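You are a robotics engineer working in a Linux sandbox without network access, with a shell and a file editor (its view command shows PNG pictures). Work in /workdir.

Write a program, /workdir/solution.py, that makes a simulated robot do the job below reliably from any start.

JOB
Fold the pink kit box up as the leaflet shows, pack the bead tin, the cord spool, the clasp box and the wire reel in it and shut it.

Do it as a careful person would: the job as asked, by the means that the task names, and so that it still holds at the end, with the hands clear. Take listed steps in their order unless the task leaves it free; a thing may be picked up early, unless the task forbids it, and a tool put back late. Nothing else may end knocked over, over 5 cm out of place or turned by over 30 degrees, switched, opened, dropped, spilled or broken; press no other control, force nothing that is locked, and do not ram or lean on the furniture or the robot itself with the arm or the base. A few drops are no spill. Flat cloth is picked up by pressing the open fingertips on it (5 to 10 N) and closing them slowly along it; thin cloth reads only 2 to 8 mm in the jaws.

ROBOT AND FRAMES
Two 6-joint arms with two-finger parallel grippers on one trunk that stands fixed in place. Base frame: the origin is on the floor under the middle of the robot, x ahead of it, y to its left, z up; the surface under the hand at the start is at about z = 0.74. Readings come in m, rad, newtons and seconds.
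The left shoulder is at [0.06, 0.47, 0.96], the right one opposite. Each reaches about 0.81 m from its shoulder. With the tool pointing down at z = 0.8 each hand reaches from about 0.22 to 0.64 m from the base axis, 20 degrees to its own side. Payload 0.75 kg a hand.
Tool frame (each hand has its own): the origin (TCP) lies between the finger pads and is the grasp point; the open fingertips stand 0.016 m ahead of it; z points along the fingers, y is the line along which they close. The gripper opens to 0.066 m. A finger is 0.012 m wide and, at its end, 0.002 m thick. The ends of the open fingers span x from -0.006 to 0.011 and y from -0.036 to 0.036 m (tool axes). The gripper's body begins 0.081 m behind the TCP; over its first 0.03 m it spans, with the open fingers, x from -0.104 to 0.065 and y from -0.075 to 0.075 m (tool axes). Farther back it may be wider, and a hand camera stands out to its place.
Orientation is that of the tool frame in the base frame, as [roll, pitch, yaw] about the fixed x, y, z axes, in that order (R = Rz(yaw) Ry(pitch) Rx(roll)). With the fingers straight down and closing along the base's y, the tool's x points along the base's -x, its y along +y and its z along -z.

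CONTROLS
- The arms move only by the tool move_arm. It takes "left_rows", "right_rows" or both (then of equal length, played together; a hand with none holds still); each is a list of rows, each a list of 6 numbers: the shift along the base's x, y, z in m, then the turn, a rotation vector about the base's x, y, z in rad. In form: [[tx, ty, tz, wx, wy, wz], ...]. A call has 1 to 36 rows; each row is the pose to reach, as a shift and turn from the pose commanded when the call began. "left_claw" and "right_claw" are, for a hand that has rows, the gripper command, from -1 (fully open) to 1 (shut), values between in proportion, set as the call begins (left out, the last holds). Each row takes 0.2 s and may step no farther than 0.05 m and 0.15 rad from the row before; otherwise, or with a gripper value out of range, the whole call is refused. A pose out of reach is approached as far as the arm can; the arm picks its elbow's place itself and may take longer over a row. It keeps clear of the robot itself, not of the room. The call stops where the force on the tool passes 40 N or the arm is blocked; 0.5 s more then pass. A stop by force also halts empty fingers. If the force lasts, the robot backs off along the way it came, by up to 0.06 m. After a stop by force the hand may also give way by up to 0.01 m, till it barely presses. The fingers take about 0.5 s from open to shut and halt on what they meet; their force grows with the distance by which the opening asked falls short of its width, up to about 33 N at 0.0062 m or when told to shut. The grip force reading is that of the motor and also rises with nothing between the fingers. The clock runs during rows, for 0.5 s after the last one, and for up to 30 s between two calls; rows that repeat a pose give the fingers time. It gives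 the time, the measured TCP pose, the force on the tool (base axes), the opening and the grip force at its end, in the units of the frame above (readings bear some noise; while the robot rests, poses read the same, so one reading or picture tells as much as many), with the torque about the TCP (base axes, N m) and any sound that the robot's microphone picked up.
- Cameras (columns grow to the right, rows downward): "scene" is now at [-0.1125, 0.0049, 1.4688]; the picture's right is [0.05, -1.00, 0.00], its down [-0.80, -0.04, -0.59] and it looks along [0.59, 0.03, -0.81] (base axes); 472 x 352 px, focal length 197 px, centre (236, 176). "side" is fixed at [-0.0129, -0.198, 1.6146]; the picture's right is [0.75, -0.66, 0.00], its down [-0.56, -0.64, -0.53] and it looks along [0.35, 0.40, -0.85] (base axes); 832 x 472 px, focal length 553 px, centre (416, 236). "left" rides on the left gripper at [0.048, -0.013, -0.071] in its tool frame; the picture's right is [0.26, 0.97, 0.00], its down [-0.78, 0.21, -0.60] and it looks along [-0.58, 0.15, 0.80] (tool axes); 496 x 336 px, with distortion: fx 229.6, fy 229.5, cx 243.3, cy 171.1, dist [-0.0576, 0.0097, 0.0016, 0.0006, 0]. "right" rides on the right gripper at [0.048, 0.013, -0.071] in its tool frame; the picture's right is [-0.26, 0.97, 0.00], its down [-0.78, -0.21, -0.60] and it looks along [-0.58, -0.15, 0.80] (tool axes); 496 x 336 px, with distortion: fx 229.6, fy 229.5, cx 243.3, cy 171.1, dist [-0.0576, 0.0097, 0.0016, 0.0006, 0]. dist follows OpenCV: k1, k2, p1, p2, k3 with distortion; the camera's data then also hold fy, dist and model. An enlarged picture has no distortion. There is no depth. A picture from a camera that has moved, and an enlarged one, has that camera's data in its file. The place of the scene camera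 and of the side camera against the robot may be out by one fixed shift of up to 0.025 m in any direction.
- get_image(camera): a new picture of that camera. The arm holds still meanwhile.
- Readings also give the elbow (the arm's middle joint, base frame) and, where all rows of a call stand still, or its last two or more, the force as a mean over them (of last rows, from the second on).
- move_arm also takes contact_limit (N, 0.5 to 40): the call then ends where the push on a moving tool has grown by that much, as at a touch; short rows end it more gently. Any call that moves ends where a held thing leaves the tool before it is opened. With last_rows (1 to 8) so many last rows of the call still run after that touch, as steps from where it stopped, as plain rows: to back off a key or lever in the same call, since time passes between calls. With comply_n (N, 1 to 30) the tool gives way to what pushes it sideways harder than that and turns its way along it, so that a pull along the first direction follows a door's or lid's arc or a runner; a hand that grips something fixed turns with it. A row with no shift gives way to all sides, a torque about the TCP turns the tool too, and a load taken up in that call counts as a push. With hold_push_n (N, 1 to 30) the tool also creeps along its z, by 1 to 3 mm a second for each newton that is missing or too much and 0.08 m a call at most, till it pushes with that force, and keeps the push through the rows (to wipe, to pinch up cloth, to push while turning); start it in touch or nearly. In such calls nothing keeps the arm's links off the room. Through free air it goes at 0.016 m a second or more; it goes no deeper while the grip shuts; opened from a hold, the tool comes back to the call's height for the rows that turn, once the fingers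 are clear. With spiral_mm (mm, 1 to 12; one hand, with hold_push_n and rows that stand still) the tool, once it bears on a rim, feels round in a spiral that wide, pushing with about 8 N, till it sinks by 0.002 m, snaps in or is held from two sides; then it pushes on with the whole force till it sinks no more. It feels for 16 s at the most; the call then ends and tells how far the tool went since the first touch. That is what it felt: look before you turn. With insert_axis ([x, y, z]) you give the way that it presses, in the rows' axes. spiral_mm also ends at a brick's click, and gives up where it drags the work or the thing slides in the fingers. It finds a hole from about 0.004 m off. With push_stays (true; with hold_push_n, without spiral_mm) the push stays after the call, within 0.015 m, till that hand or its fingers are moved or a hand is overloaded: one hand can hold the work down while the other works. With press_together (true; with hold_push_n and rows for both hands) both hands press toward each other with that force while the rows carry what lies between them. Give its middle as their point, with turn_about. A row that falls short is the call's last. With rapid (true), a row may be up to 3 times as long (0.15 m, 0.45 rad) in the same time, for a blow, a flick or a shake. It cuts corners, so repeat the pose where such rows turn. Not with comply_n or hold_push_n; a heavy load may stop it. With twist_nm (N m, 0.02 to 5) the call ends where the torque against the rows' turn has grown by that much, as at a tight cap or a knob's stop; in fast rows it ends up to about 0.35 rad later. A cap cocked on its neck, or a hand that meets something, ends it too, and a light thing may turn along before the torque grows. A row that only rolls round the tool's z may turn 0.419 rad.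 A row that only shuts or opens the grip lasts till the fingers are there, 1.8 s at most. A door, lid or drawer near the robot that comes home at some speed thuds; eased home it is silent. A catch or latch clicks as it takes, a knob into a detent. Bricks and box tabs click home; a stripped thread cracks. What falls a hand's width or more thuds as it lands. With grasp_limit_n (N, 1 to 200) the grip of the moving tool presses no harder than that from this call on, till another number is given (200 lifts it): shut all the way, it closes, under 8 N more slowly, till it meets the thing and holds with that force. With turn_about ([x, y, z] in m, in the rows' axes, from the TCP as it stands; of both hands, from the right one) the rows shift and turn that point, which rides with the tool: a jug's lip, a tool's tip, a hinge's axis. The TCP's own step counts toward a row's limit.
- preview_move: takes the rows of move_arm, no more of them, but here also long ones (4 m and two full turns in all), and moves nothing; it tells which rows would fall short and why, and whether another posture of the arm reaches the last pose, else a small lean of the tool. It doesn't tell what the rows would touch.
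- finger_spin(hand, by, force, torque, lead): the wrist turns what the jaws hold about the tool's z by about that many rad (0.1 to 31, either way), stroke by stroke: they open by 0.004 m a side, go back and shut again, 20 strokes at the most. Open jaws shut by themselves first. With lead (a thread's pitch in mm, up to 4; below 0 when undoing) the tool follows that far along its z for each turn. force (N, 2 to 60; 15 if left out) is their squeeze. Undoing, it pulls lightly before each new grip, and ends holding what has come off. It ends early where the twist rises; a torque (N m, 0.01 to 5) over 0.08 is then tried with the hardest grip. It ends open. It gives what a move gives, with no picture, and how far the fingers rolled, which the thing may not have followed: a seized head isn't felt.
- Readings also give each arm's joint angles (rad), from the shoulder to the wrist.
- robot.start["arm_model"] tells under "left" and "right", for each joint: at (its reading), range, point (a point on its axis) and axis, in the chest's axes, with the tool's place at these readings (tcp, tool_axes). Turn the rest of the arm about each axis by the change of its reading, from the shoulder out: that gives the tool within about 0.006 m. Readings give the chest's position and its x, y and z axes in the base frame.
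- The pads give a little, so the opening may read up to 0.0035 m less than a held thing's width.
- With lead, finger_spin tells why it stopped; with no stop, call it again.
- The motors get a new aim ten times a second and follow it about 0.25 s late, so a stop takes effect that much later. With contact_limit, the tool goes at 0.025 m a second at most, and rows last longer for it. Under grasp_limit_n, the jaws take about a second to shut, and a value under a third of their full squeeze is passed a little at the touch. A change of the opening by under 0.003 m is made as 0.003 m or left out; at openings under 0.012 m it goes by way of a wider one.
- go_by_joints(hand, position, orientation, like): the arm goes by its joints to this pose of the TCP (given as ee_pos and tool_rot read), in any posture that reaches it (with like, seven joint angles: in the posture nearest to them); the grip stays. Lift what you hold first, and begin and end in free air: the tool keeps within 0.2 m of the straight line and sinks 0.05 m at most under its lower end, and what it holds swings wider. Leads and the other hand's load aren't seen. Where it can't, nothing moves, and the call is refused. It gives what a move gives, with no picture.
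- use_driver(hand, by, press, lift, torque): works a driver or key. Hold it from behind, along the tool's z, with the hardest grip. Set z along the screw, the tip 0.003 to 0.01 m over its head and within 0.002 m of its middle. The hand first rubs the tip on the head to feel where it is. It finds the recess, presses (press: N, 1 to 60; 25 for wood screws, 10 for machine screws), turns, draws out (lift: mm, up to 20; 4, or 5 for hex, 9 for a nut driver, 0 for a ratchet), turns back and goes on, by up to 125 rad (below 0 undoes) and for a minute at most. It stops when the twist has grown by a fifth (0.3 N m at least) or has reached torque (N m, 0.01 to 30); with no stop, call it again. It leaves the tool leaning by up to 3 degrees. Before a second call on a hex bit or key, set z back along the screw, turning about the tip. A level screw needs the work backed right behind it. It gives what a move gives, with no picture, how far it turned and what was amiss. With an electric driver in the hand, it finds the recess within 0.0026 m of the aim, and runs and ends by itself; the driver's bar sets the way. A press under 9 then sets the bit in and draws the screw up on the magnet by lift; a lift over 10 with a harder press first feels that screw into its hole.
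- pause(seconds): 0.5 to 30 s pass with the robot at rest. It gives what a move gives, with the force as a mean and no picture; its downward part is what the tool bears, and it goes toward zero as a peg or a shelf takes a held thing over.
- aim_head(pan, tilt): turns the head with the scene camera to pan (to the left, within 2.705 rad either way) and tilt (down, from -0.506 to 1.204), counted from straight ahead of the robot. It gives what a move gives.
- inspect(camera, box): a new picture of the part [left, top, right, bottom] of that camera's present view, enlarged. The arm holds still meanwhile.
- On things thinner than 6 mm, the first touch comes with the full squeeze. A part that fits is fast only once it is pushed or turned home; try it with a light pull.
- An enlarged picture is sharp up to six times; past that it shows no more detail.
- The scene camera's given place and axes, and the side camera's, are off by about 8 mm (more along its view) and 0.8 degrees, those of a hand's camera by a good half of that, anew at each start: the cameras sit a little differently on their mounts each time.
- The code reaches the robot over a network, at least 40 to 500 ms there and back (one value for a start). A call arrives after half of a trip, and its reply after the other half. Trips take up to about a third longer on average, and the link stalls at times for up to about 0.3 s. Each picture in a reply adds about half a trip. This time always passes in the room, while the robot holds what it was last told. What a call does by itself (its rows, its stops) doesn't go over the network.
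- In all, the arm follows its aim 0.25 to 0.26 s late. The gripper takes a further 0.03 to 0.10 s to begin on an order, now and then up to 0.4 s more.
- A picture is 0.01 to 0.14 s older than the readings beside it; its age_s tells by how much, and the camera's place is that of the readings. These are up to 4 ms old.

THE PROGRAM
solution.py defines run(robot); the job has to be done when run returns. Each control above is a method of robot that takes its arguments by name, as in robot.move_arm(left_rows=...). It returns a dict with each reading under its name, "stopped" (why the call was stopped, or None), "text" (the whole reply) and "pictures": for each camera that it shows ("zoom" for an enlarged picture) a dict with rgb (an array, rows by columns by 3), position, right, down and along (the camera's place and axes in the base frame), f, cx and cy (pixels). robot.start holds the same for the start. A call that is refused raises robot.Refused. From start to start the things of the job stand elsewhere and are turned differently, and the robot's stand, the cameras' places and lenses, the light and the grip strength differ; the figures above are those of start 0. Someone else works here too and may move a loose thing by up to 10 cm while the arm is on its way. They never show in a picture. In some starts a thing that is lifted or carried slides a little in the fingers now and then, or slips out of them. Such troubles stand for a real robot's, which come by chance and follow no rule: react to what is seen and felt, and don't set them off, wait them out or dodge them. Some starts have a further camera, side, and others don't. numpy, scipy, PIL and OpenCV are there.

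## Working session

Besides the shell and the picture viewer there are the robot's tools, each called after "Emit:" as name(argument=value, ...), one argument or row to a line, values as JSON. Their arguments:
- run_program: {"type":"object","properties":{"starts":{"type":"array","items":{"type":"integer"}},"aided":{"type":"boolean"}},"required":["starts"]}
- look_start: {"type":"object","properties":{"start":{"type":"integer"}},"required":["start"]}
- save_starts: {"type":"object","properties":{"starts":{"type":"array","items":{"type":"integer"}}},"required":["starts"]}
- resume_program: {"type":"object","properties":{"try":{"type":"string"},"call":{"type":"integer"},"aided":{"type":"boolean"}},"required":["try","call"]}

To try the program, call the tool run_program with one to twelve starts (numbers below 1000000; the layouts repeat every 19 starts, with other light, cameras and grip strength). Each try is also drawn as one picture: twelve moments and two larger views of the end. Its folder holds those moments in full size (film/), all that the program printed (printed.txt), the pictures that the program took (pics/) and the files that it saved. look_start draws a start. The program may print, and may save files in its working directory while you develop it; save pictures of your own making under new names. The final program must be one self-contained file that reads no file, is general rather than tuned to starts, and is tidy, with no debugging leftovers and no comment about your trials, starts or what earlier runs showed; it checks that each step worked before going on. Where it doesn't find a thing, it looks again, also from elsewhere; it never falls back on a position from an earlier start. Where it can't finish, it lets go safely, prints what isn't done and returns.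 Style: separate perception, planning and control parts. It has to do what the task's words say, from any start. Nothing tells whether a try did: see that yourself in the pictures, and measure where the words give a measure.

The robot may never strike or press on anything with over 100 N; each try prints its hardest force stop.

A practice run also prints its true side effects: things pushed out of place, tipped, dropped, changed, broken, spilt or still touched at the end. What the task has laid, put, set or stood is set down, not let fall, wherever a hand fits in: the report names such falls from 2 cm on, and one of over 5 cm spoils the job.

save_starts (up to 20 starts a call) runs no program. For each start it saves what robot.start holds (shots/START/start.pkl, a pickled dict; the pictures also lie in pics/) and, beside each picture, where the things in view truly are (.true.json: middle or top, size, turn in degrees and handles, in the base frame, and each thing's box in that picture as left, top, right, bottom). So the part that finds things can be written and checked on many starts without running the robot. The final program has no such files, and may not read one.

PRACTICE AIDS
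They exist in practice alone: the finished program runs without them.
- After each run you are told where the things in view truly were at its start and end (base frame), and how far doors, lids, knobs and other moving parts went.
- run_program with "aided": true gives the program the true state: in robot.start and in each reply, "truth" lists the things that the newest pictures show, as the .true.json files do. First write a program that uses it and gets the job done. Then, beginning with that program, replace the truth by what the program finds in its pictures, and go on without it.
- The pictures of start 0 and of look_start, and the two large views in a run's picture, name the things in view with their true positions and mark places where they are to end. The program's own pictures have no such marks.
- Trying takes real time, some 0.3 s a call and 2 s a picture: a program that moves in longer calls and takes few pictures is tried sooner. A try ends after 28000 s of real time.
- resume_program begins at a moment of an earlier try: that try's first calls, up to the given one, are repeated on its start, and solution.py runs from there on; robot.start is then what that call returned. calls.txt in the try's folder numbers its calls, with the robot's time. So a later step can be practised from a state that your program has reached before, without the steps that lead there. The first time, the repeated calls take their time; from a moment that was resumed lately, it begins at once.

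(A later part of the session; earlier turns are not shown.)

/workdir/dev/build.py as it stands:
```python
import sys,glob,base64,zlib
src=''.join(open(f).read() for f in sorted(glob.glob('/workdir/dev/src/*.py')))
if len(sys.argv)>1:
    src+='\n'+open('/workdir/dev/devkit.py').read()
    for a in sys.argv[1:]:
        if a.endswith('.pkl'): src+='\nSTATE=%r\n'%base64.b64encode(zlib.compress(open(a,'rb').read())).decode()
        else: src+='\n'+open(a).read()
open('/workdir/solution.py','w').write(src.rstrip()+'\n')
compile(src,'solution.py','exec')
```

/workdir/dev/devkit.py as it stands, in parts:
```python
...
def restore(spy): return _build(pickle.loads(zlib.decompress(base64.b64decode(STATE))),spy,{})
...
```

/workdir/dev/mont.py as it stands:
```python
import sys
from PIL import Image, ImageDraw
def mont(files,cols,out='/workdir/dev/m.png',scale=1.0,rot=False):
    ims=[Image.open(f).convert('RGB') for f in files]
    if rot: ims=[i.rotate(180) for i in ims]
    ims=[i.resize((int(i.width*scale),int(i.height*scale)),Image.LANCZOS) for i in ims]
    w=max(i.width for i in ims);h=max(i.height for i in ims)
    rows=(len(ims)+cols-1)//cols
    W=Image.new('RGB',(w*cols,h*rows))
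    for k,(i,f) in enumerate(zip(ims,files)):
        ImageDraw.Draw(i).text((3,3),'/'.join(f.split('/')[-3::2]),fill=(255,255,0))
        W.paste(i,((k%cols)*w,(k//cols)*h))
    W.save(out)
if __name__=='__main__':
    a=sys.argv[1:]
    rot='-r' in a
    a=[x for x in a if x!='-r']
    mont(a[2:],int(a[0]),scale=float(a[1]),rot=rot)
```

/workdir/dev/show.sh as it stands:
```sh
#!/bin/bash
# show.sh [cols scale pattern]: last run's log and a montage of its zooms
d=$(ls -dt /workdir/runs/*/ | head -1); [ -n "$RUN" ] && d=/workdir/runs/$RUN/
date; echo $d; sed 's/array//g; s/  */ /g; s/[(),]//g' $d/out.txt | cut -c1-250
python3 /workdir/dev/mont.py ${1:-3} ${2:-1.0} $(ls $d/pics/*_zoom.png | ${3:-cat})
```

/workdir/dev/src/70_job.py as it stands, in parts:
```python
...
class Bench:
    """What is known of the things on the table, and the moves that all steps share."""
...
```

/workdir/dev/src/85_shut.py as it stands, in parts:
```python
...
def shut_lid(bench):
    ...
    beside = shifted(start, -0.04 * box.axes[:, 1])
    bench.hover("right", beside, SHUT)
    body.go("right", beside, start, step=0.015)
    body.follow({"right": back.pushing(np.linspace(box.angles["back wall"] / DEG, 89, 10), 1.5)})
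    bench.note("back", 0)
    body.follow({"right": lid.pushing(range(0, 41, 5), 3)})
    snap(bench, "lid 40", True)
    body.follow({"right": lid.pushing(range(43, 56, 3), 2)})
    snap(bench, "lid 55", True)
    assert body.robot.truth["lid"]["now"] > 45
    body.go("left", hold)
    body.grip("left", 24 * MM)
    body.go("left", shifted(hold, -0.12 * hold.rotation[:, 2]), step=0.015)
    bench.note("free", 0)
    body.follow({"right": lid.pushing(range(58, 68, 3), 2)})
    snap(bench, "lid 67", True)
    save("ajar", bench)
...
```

```bash
cd /workdir && dev/show.sh 5 0.55 "tail -n 25"
```

```text
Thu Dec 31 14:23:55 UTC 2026
/workdir/runs/045_start7/
box [419 t793] bw=8 fw=90 iw=99 lbe=83 ls=89 l=3 rbe=91 rlw=88 rs=89 wt=80 [0.35 -0.025 0.741] 1.0 tilt 0
back 0 [422 t804] bw=89 fw=90 iw=99 lbe=90 ls=89 l=3 rbe=91 rlw=88 rs=89 wt=80 [0.35 -0.025 0.741] 1.0 tilt 0 'l' [-5.2 5.5 5.2] [-0.  -2.  16.5] 50.6 'r' [ 44.1 -68.  90.7] [ 8.5 3.1 -5.6] 56.0
box [427 t818] fw=90 iw=99 lbe=85 llw=87 ls=89 rbe=91 rlw=88 rs=89 wt=80 [0.35 -0.025 0.741] 1.0 tilt 0
CHECKPOINT back call 427
box [433 t832] bw=42 fw=90 iw=101 lbe=85 ls=89 rbe=91 rs=89 wt=80 [0.347 -0.026 0.741] 0.0 tilt 0
back 0 [438 t841] bw=85 fw=90 iw=101 ls=89 l=5 lf=55 rbe=91 rlw=88 rs=89 wt=80 [0.348 -0.026 0.742] 0.0 tilt 1 'l' [-67.4 4.3 35.8] [-2.6 0.4 12.3] 8.6 'r' [ 84.3 -61.8 102.8] [ 7.4 3.5 -3.4] 0.0
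lid 40 [440 t844] bw=91 fw=90 iw=101 ls=89 l=20 lf=55 rbe=91 rlw=88 rs=89 wt=80 [0.346 -0.028 0.743] -1.0 tilt 1 'l' [-69.1 3.8 36. ] [-3.3 1.9 13.9] 8.6 'r' [ 55.3 -63.9 101.5] [12.1 1.9 0.6] 0.0
lid 55 [444 t847] bw=91 fw=90 iw=101 ls=89 l=22 lf=55 rbe=91 rlw=88 rs=89 wt=80 [0.345 -0.029 0.742] -2.0 tilt 0 'l' [-69.7 3.7 35.8] [-2.8 0.3 12.2] 8.6 'r' [ 53.6 -66.  97.2] [11.4 0.8 2.9] 0.0
free 0 [449 t853] bw=44 fw=90 iw=100 ls=89 l=8 lf=55 rbe=91 rlw=88 rs=89 wt=79 [0.332 0.027 0.741] -16.0 tilt 0 'l' [-63.7 107.4 98.7] [ 2.  -2.  -3.6] 23.7 'r' [ 29.2 -54.6 92.5] [0.6 0.7 0.4] 0.0
lid 67 [451 t855] bw=44 fw=90 iw=100 ls=89 l=8 lf=55 rbe=91 rlw=88 rs=89 wt=79 [0.332 0.027 0.741] -16.0 tilt 0 'l' [-64.1 107.7 99. ] [ 1.4 -2.9 -3.9] 23.7 'r' [ 22.2 -54.5 80.6] [ 0.6 -0.5 1.8] 0.0
CHECKPOINT ajar call 452
box [453 t855] bw=44 fw=90 iw=100 ls=89 l=8 lf=55 rbe=91 rlw=88 rs=89 wt=79 [0.332 0.027 0.741] -16.0 tilt 0
 !! uneasy left [-0.81 1.17 0.2 -0.24 1.43 -0.17] 9 of 32 call 455
 !! uneasy left [-0.87 1.19 0.2 0.01 1.33 -0.57] 2 of 2 call 456
 !! uneasy left [-0.89 1.15 0.2 0.02 1.37 -0.6] 6 of 6 call 457
flap [458 t868] bw=41 iw=100 lbe=85 llw=85 l=8 lf=53 rbe=91 rlw=88 rs=89 wt=79 [0.333 0.027 0.741] -16.0 tilt 0 'l' [162.1 -46.8 149.1] [ 5.5 -3.3 0. ] 0.0 'r' [ 64.2 -93.3 78.1] [ 0.5 -1.  2.1] 0.0
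 !! uneasy left [-0.91 1.16 0.2 0.03 1.36 -0.61] 4 of 4 call 460
flap [461 t870] bw=41 iw=100 lbe=85 llw=85 l=8 lf=53 rbe=91 rlw=88 rs=89 wt=79 [0.333 0.027 0.741] -16.0 tilt 0 'l' [161.1 -48.3 142.7] [-5.5 3.7 0.3] 0.0 'r' [ 63.7 -93.7 77.7] [ 0.  -1.8 0.8] 0.0
 !! uneasy left [-0.92 1.02 0.47 0.03 1.23 -0.62] 3 of 5 call 463
tucked [464 t873] bw=41 iw=100 lbe=85 llw=85 l=8 lf=53 rbe=91 rlw=88 rs=89 wt=79 [0.333 0.027 0.741] -16.0 tilt 0 'l' [141.8 -48.2 157.9] [11.8 -8.  1.1] 0.0 'r' [ 61.6 -95.5 62. ] [1.4 0.3 2.5] 0.0
down [469 t881] bw=41 fw=90 iw=100 lbe=85 l=8 lf=53 rbe=91 rlw=88 rs=89 wt=79 [0.333 0.027 0.741] -16.0 tilt 0 'r' [ 58.  -97.5 46. ] [-0.2 0.3 1. ] 0.0
let go [472 t885] fw=90 iw=100 lbe=85 llw=85 ls=89 rbe=91 rlw=88 rs=89 wt=79 [0.333 0.027 0.741] -16.0 tilt 0
pressed [480 t894] bw=41 fw=90 iw=100 lbe=85 ls=89 l=8 rbe=91 rlw=88 rs=89 wt=79 [0.333 0.027 0.741] -16.0 tilt 0 'r' [-48.6 -20.1 18.7] [0.8 0.4 2. ] 0.0
box [484 t900] fw=90 iw=100 lbe=85 llw=85 ls=89 rbe=91 rlw=88 rs=89 wt=79 [0.333 0.027 0.741] -16.0 tilt 0
```

View /workdir/dev/m.png

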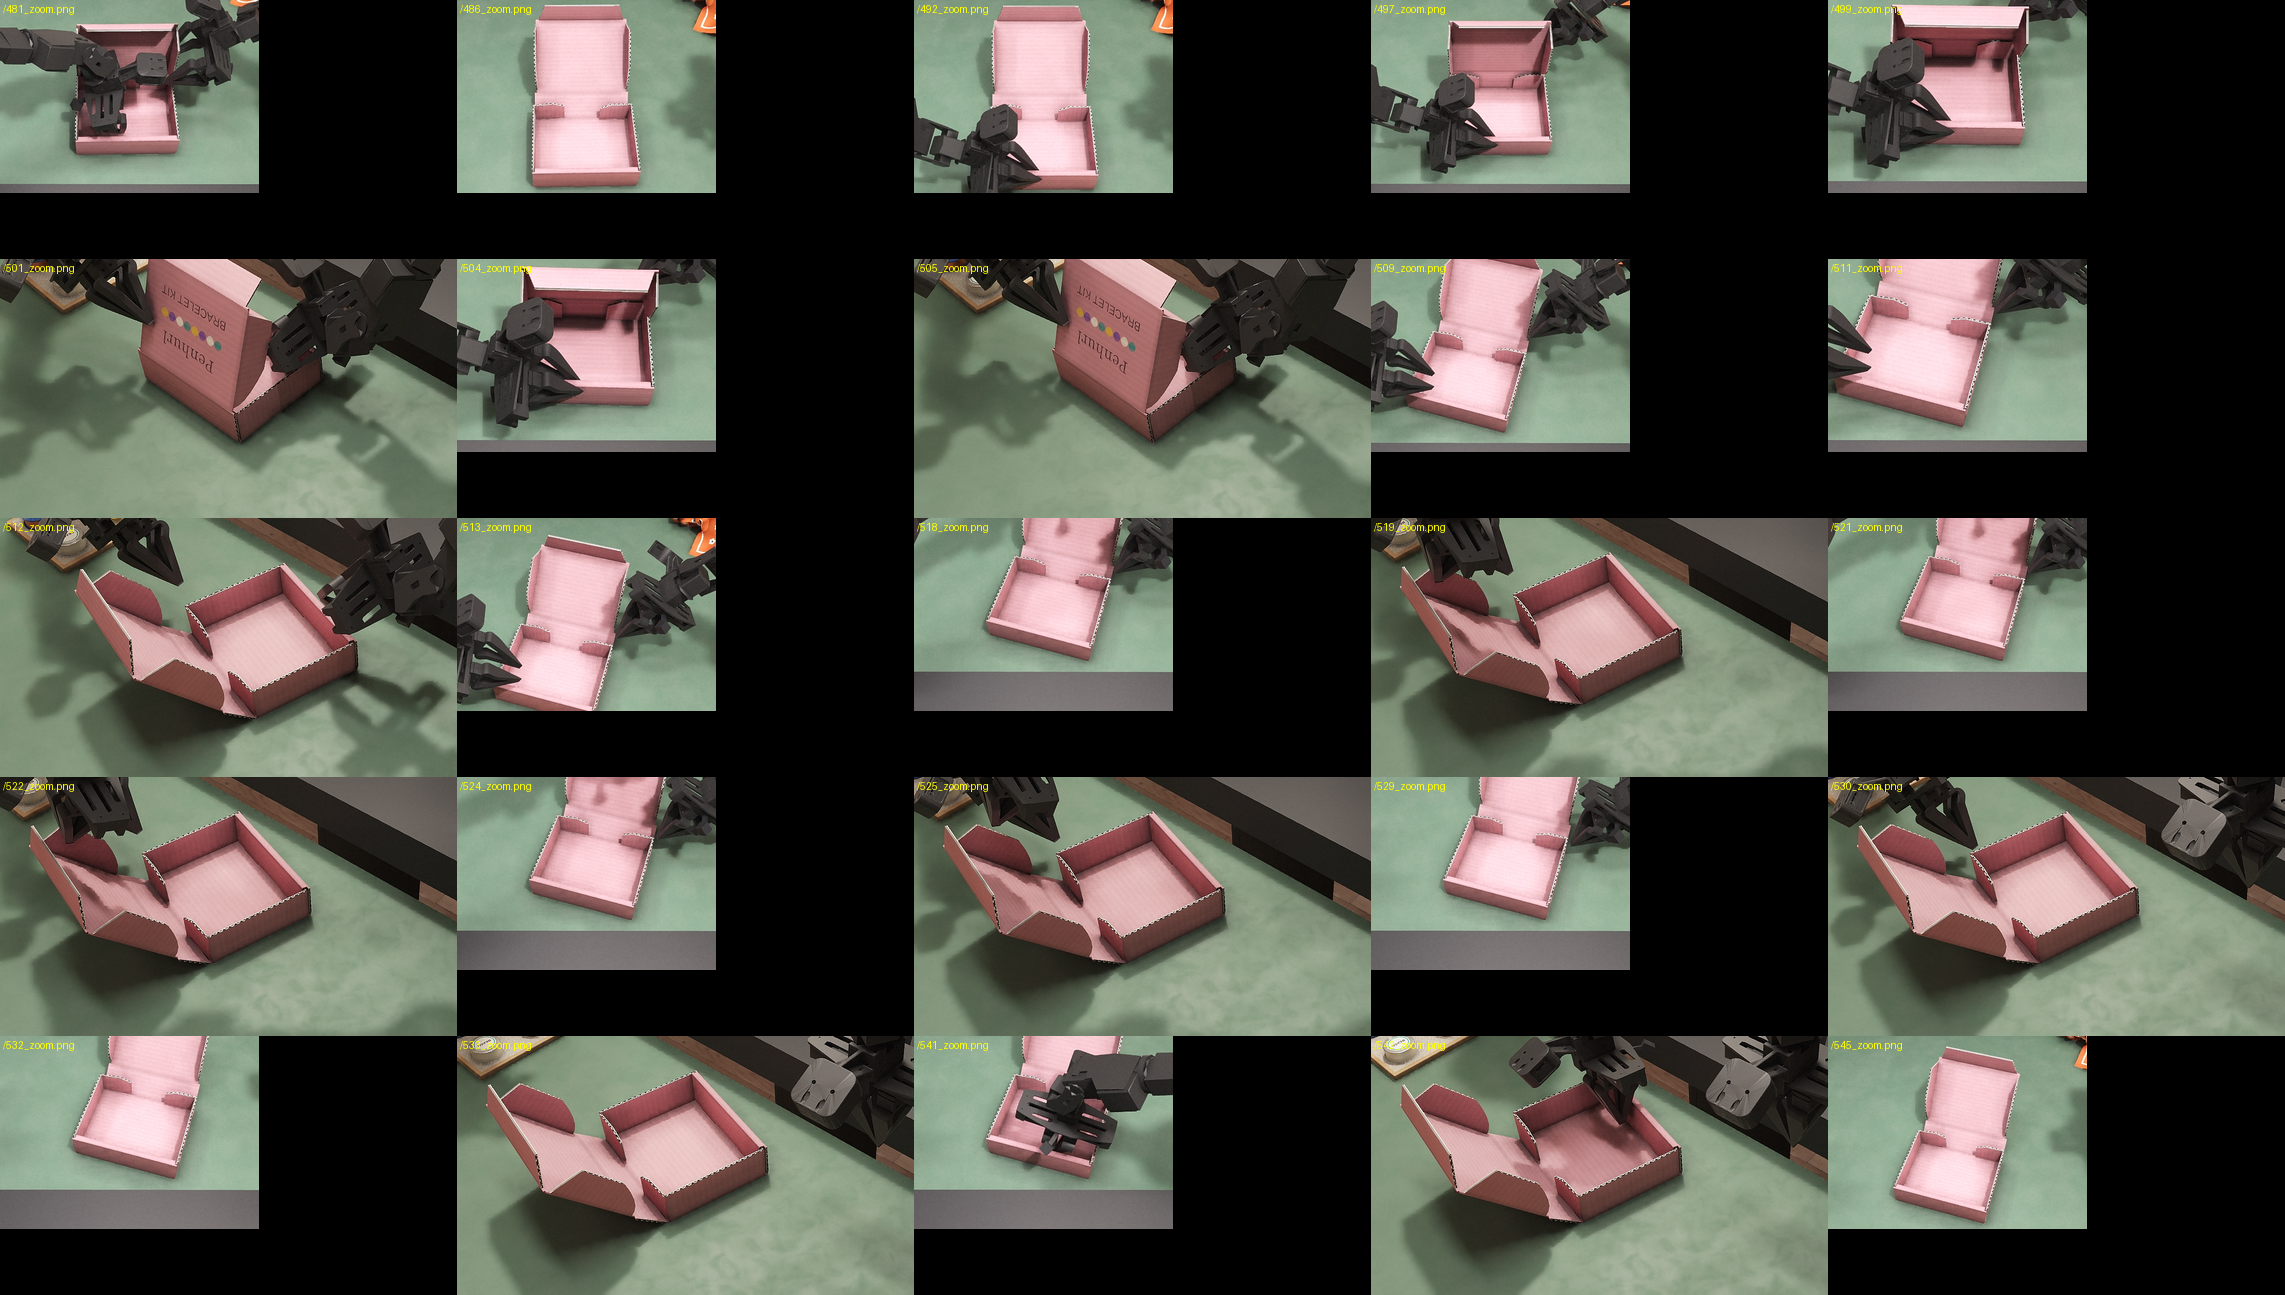

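```bash
cd /workdir && sed -i 's/Way(box.at(-68.3, 5, 36), lean(box, 58, -90, 90))/Way(box.at(-68.3, 35, 38), lean(box, 56, -90, 90))/' dev/src/85_shut.py && sed -i 's/    snap(bench, "lid 55", True)/    snap(bench, "lid 55", True)\n    assert body.robot.truth["lid"]["now"] > 45/' dev/src/85_shut.py && cat > dev/x.py <<'E'
def main(robot):
    bench=restore(robot);Bench.whole=True
    shut_lid(bench)
E
python3 dev/build.py dev/x0.py dev/x.py runs/045_start7/ck_back.pkl
```

```text
(no output)
```

Emit:
resume_program(
  try="045_start7",
  call=427,
  aided=true,
)

```text
start 7: the program ran to its end; ended at 895 s after 55 calls; force stops 0; side effects: kit board was pushed out of place; kit box flap is still touched; picture: runs/046_start7/film.png
truly, at the start (base frame, m): pink kit box middle [0.348, 0.189, 0.741], turned -125.0 degrees; bead tin middle [0.381, -0.132, 0.759], turned -5.0 degrees; pink kit box inside top [0.349, 0.188, 0.743], turned -125.0 degrees; cord spool middle [0.302, -0.125, 0.759], turned -5.0 degrees; clasp box middle [0.294, -0.204, 0.759], turned -5.0 degrees; wire reel middle [0.374, -0.212, 0.758], turned -5.0 degrees; pink kit box right side middle [0.284, 0.099, 0.741], turned to 0.0 degrees (shut 90.0, open 0.0); pink kit box right back ear middle [0.361, 0.044, 0.741], turned to 0.0 degrees (shut 90.0, open 0.0); pink kit box back wall middle [0.425, 0.134, 0.741], turned to -0.0 degrees (shut 90.0, open 0.0); goods board middle [0.338, -0.168, 0.745], turned -5.0 degrees; pink kit box right front ear middle [0.204, 0.155, 0.741], turned to -0.0 degrees (shut 90.0, open 0.0); pink kit box front wall middle [0.27, 0.244, 0.741], turned to -0.0 degrees (shut 90.0, open 0.0); pink kit box right lid wing middle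 [0.443, -0.002, 0.741], turned to 0.0 degrees (shut 90.0, open 0.0); pink kit box wall top middle [0.248, 0.259, 0.741], turned to -0.0 degrees (shut 90.0, open 0.0); pink kit box lid middle [0.499, 0.081, 0.741], turned to 0.0 degrees (shut 90.0, open 0.0); pink kit box left side middle [0.411, 0.278, 0.741], turned to 0.0 degrees (shut 90.0, open 0.0)
truly, at the end (base frame, m): pink kit box middle [0.305, 0.346, 0.742], turned -138.0 degrees; bead tin middle [0.367, -0.331, 0.759], turned -5.0 degrees; pink kit box inside top [0.306, 0.344, 0.743], turned -138.0 degrees; cord spool middle [0.287, -0.324, 0.759], turned -5.0 degrees; clasp box middle [0.28, -0.404, 0.759], turned -5.0 degrees; wire reel middle [0.36, -0.41, 0.758], turned -5.0 degrees; pink kit box lid flap middle [0.319, 0.33, 0.919], turned to 52.2 degrees (shut 90.0, open 0.0); pink kit box lid middle [0.346, 0.3, 0.85], turned to 33.3 degrees (shut 90.0, open 0.0); pink kit box right lid wing middle [0.273, 0.258, 0.847], turned to 87.7 degrees (shut 90.0, open 0.0); pink kit box left lid wing middle [0.396, 0.369, 0.847], turned to 86.9 degrees (shut 90.0, open 0.0); pink kit box wall top middle [0.259, 0.397, 0.789], turned to 79.5 degrees (shut 90.0, open 0.0); pink kit box back wall middle [0.357, 0.288, 0.764], turned to 75.9 degrees (shut 90.0, open 0.0); pink kit box right side middle [0.24, 0.287, 0.765], turned to 88.8 degrees (shut 90.0, open 0.0); pink kit box left back ear middle [0.396, 0.335, 0.765], turned to 88.4 degrees (shut 90.0, open 0.0); pink kit box inner wall middle [0.262, 0.394, 0.767], turned to 99.4 degrees (shut 90.0, open 0.0); pink kit box left side middle [0.369, 0.404, 0.765], turned to 88.8 degrees (shut 90.0, open 0.0)
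truly, parts that move: pink kit box right side turns from 90 (shut) to 0 (open) degrees: 0 at the start, 0 to 88.8 on the way, 88.8 at the end; pink kit box right back ear turns from 90 (shut) to 0 (open) degrees: 0 at the start, 0 to 91.2 on the way, 90.8 at the end; pink kit box back wall turns from 90 (shut) to 0 (open) degrees: -0 at the start, -1 to 90.6 on the way, 75.9 at the end; pink kit box right front ear turns from 90 (shut) to 0 (open) degrees: -0 at the start, -0 to -0 on the way, -0 at the end; pink kit box front wall turns from 90 (shut) to 0 (open) degrees: -0 at the start, -0 to 90.3 on the way, 89.5 at the end; pink kit box right lid wing turns from 90 (shut) to 0 (open) degrees: 0 at the start, 0 to 87.9 on the way, 87.7 at the end; pink kit box wall top turns from 90 (shut) to 0 (open) degrees: -0 at the start, -0 to 80.3 on the way, 79.5 at the end; pink kit box lid turns from 90 (shut) to 0 (open) degrees: 0 at the start, -0.1 to 47.3 on the way, 33.3 at the end
EXC
```

```bash
cd /workdir && dev/show.sh 4 0.45 "tail -n 16"
```

```text
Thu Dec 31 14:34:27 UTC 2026
/workdir/runs/046_start7/
box [433 t832] bw=42 fw=90 iw=101 lbe=85 llw=87 ls=89 rbe=91 rs=89 wt=80 [0.349 -0.025 0.741] 1.0 tilt 0
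back 0 [438 t841] bw=85 fw=90 iw=101 ls=89 l=5 lf=55 rbe=91 rlw=88 rs=89 wt=80 [0.349 -0.024 0.742] 1.0 tilt 0 'l' [-67.4 34.3 37.8] [-1.8 -0.9 12. ] 8.6 'r' [ 83.8 -61.2 102.9] [ 6.6 2.6 -2.2] 0.0
lid 40 [440 t844] bw=91 fw=90 iw=101 llw=87 ls=89 l=37 rbe=91 rlw=88 rs=89 wt=80 [0.349 -0.024 0.741] 1.0 tilt 0 'l' [-67.4 34.6 38. ] [-0.3 -1.9 10.6] 8.6 'r' [ 41.8 -57.  97.9] [ 6.9 2.8 -1.5] 0.0
lid 55 [444 t848] fw=90 iw=101 llw=87 ls=89 l=46 lf=55 rbe=91 rlw=88 rs=89 wt=80 [0.348 -0.025 0.741] 1.0 tilt 0 'l' [-67.4 34.6 38. ] [-1.7 0.  12.5] 8.6 'r' [ 35.6 -57.4 89.7] [6.8 1.7 0.9] 0.0
free 0 [449 t853] bw=58 iw=99 lbe=87 llw=87 ls=89 l=25 lf=55 rbe=91 rlw=88 wt=80 [0.285 -0.006 0.742] -35.0 tilt 0 'l' [-63.5 135.4 104. ] [ 2.8 -2.2 -3.5] 23.7 'r' [ 28.  -55.8 87.9] [ 4.1 2.2 -0.5] 0.0
lid 67 [451 t855] bw=60 iw=99 lbe=87 llw=87 ls=89 l=25 lf=55 rbe=91 rlw=88 wt=80 [0.285 -0.005 0.742] -36.0 tilt 0 'l' [-64.  135.8 103.8] [ 2.5 -2.5 -3.1] 23.7 'r' [ 21.8 -56.1 77.1] [1.9 0.7 1.3] 0.0
CHECKPOINT ajar call 452
box [453 t855] bw=60 iw=99 lbe=87 llw=87 ls=89 l=25 lf=55 rbe=91 rlw=88 wt=80 [0.285 -0.005 0.742] -36.0 tilt 0
 !! clearance 4 left finger1 right rail call 456
 !! clearance 6 right rail left finger1 call 457
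flap [458 t866] bw=64 lbe=87 llw=87 ls=89 l=27 lf=51 rbe=91 rlw=88 rs=89 wt=80 [0.287 0.006 0.741] -41.0 tilt 0 'r' [113.2 -12.9 76.1] [0.6 0.7 0.4] 0.0
flap [461 t868] bw=55 lbe=86 llw=87 ls=89 l=41 lf=51 rbe=91 rlw=88 rs=89 wt=80 [0.287 0.006 0.741] -41.0 tilt 0 'r' [113.  -13.2 76. ] [ 1.2 0.2 -0.3] 0.0
tucked [464 t871] bw=60 lbe=87 llw=87 ls=89 l=43 lf=51 rbe=91 rlw=88 rs=89 wt=80 [0.287 0.006 0.741] -41.0 tilt 0 'r' [110.9 -14.6 63. ] [1.5 2.1 2.9] 0.0
down [469 t879] bw=76 fw=90 lbe=88 llw=87 l=33 lf=52 rbe=91 rlw=88 rs=89 wt=80 [0.305 0.345 0.741] -48.0 tilt 0 'r' [109.4 -17.8 46.7] [0.6 0.6 1.1] 0.0
let go [472 t883] bw=76 fw=90 lbe=88 llw=87 l=33 lf=52 rbe=91 rlw=88 rs=89 wt=80 [0.305 0.345 0.742] -48.0 tilt 0
pressed [480 t892] bw=76 fw=90 lbe=88 llw=87 l=33 lf=52 rbe=91 rlw=88 rs=89 wt=80 [0.305 0.346 0.742] -48.0 tilt 0 'r' [-43.6 -18.3 20.9] [-0.2 0.7 2.3] 0.0
 >> 482 right hand out of reach approached as far as the arm can: row 1 row 1: the arm would meet the robot's body; short by 0.008 m and 0.017 rad
Traceback most recent call last:
 File "solution.py" line 1270 in run
 try: mainSpyrobot
 ~~~~^^^^^^^^^^^^
 File "solution.py" line 1367 in main
 shut_lidbench
 ~~~~~~~~^^^^^^^
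 File "solution.py" line 1222 in shut_lid
 bench.unpress"right"
 ~~~~~~~~~~~~~^^^^^^^^^
 File "solution.py" line 835 in unpress
 self.body.followpaths
 ~~~~~~~~~~~~~~~~^^^^^^^
 File "solution.py" line 1328 in follow
 _followselfpathsgaps**o
 ~~~~~~~^^^^^^^^^^^^^^^^^^^^^
 File "solution.py" line 699 in follow
 played = self.play{side: poses[:MOST_ROWS] for side poses in aims.items} options carrying
 File "solution.py" line 722 in play
 raise Failedf"a move was cut short: {why}"
<run_path>.Failed: a move was cut short: out of reach
```

```bash
cd /workdir && ls runs/046_start7/pics/*_zoom.png | head -9; python3 dev/mont.py 2 1.0 $(ls runs/046_start7/pics/*_zoom.png | sed -n 6,7p)
```

```text
runs/046_start7/pics/487_zoom.png
runs/046_start7/pics/493_zoom.png
runs/046_start7/pics/498_zoom.png
runs/046_start7/pics/500_zoom.png
runs/046_start7/pics/502_zoom.png
runs/046_start7/pics/505_zoom.png
runs/046_start7/pics/506_zoom.png
runs/046_start7/pics/510_zoom.png
runs/046_start7/pics/512_zoom.png
```

View /workdir/dev/m.png

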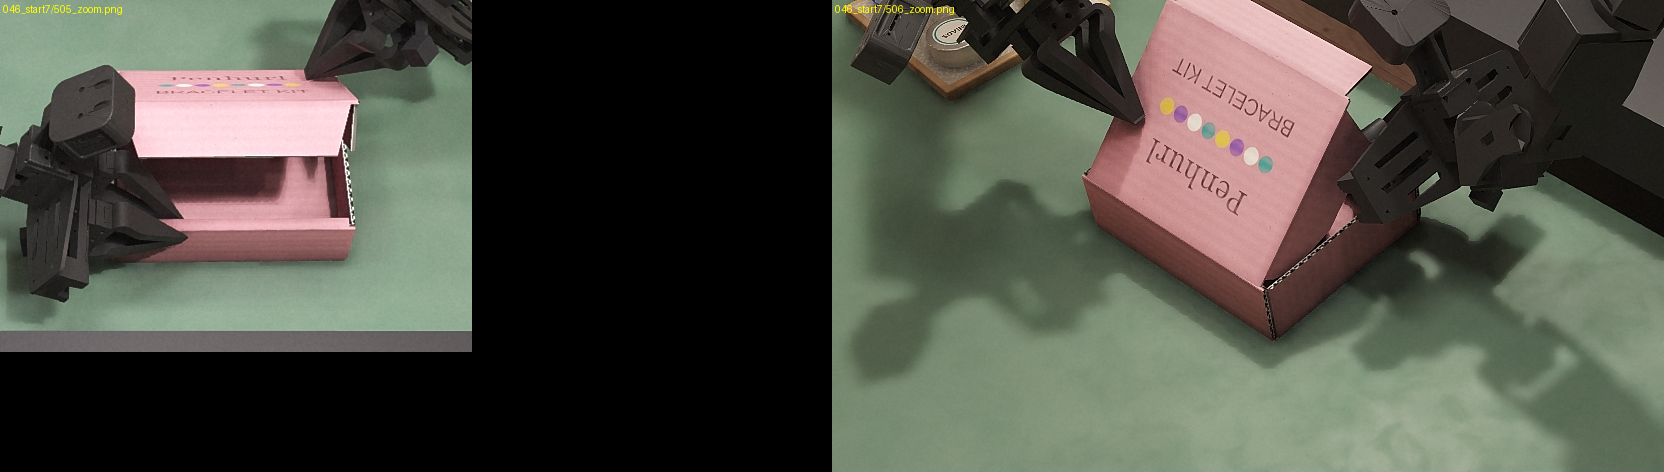

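```bash
cd /workdir; ls dev dev/src; wc -l dev/src/*; cat dev/build.py; cat dev/show.sh
```

```text
dev:
006_start12.pkl
006_start4.pkl
build.py
cal1.py
devkit.py
e1.py
e2.py
e3.py
flat.py
geo.py
kin.py
lib0.py
m.png
mont.py
off.py
servo.py
servo2.py
servo3.py
show.sh
src
summ.py
v1.py
v2.py
x.py
x0.py
x0_old.py

dev/src:
10_geometry.py
20_arm.py
30_box.py
40_see.py
50_plan.py
60_control.py
70_job.py
75_fold.py
85_shut.py
   66 dev/src/10_geometry.py
  101 dev/src/20_arm.py
   90 dev/src/30_box.py
  180 dev/src/40_see.py
  170 dev/src/50_plan.py
  176 dev/src/60_control.py
  152 dev/src/70_job.py
  227 dev/src/75_fold.py
   64 dev/src/85_shut.py
 1226 total
import sys,glob,base64,zlib
src=''.join(open(f).read() for f in sorted(glob.glob('/workdir/dev/src/*.py')))
if len(sys.argv)>1:
    src+='\n'+open('/workdir/dev/devkit.py').read()
    for a in sys.argv[1:]:
        if a.endswith('.pkl'): src+='\nSTATE=%r\n'%base64.b64encode(zlib.compress(open(a,'rb').read())).decode()
        else: src+='\n'+open(a).read()
open('/workdir/solution.py','w').write(src.rstrip()+'\n')
compile(src,'solution.py','exec')
#!/bin/bash
# show.sh [cols scale pattern]: last run's log and a montage of its zooms
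d=$(ls -dt /workdir/runs/*/ | head -1); [ -n "$RUN" ] && d=/workdir/runs/$RUN/
date; echo $d; sed 's/array//g; s/  */ /g; s/[(),]//g' $d/out.txt | cut -c1-250
python3 /workdir/dev/mont.py ${1:-3} ${2:-1.0} $(ls $d/pics/*_zoom.png | ${3:-cat})
```

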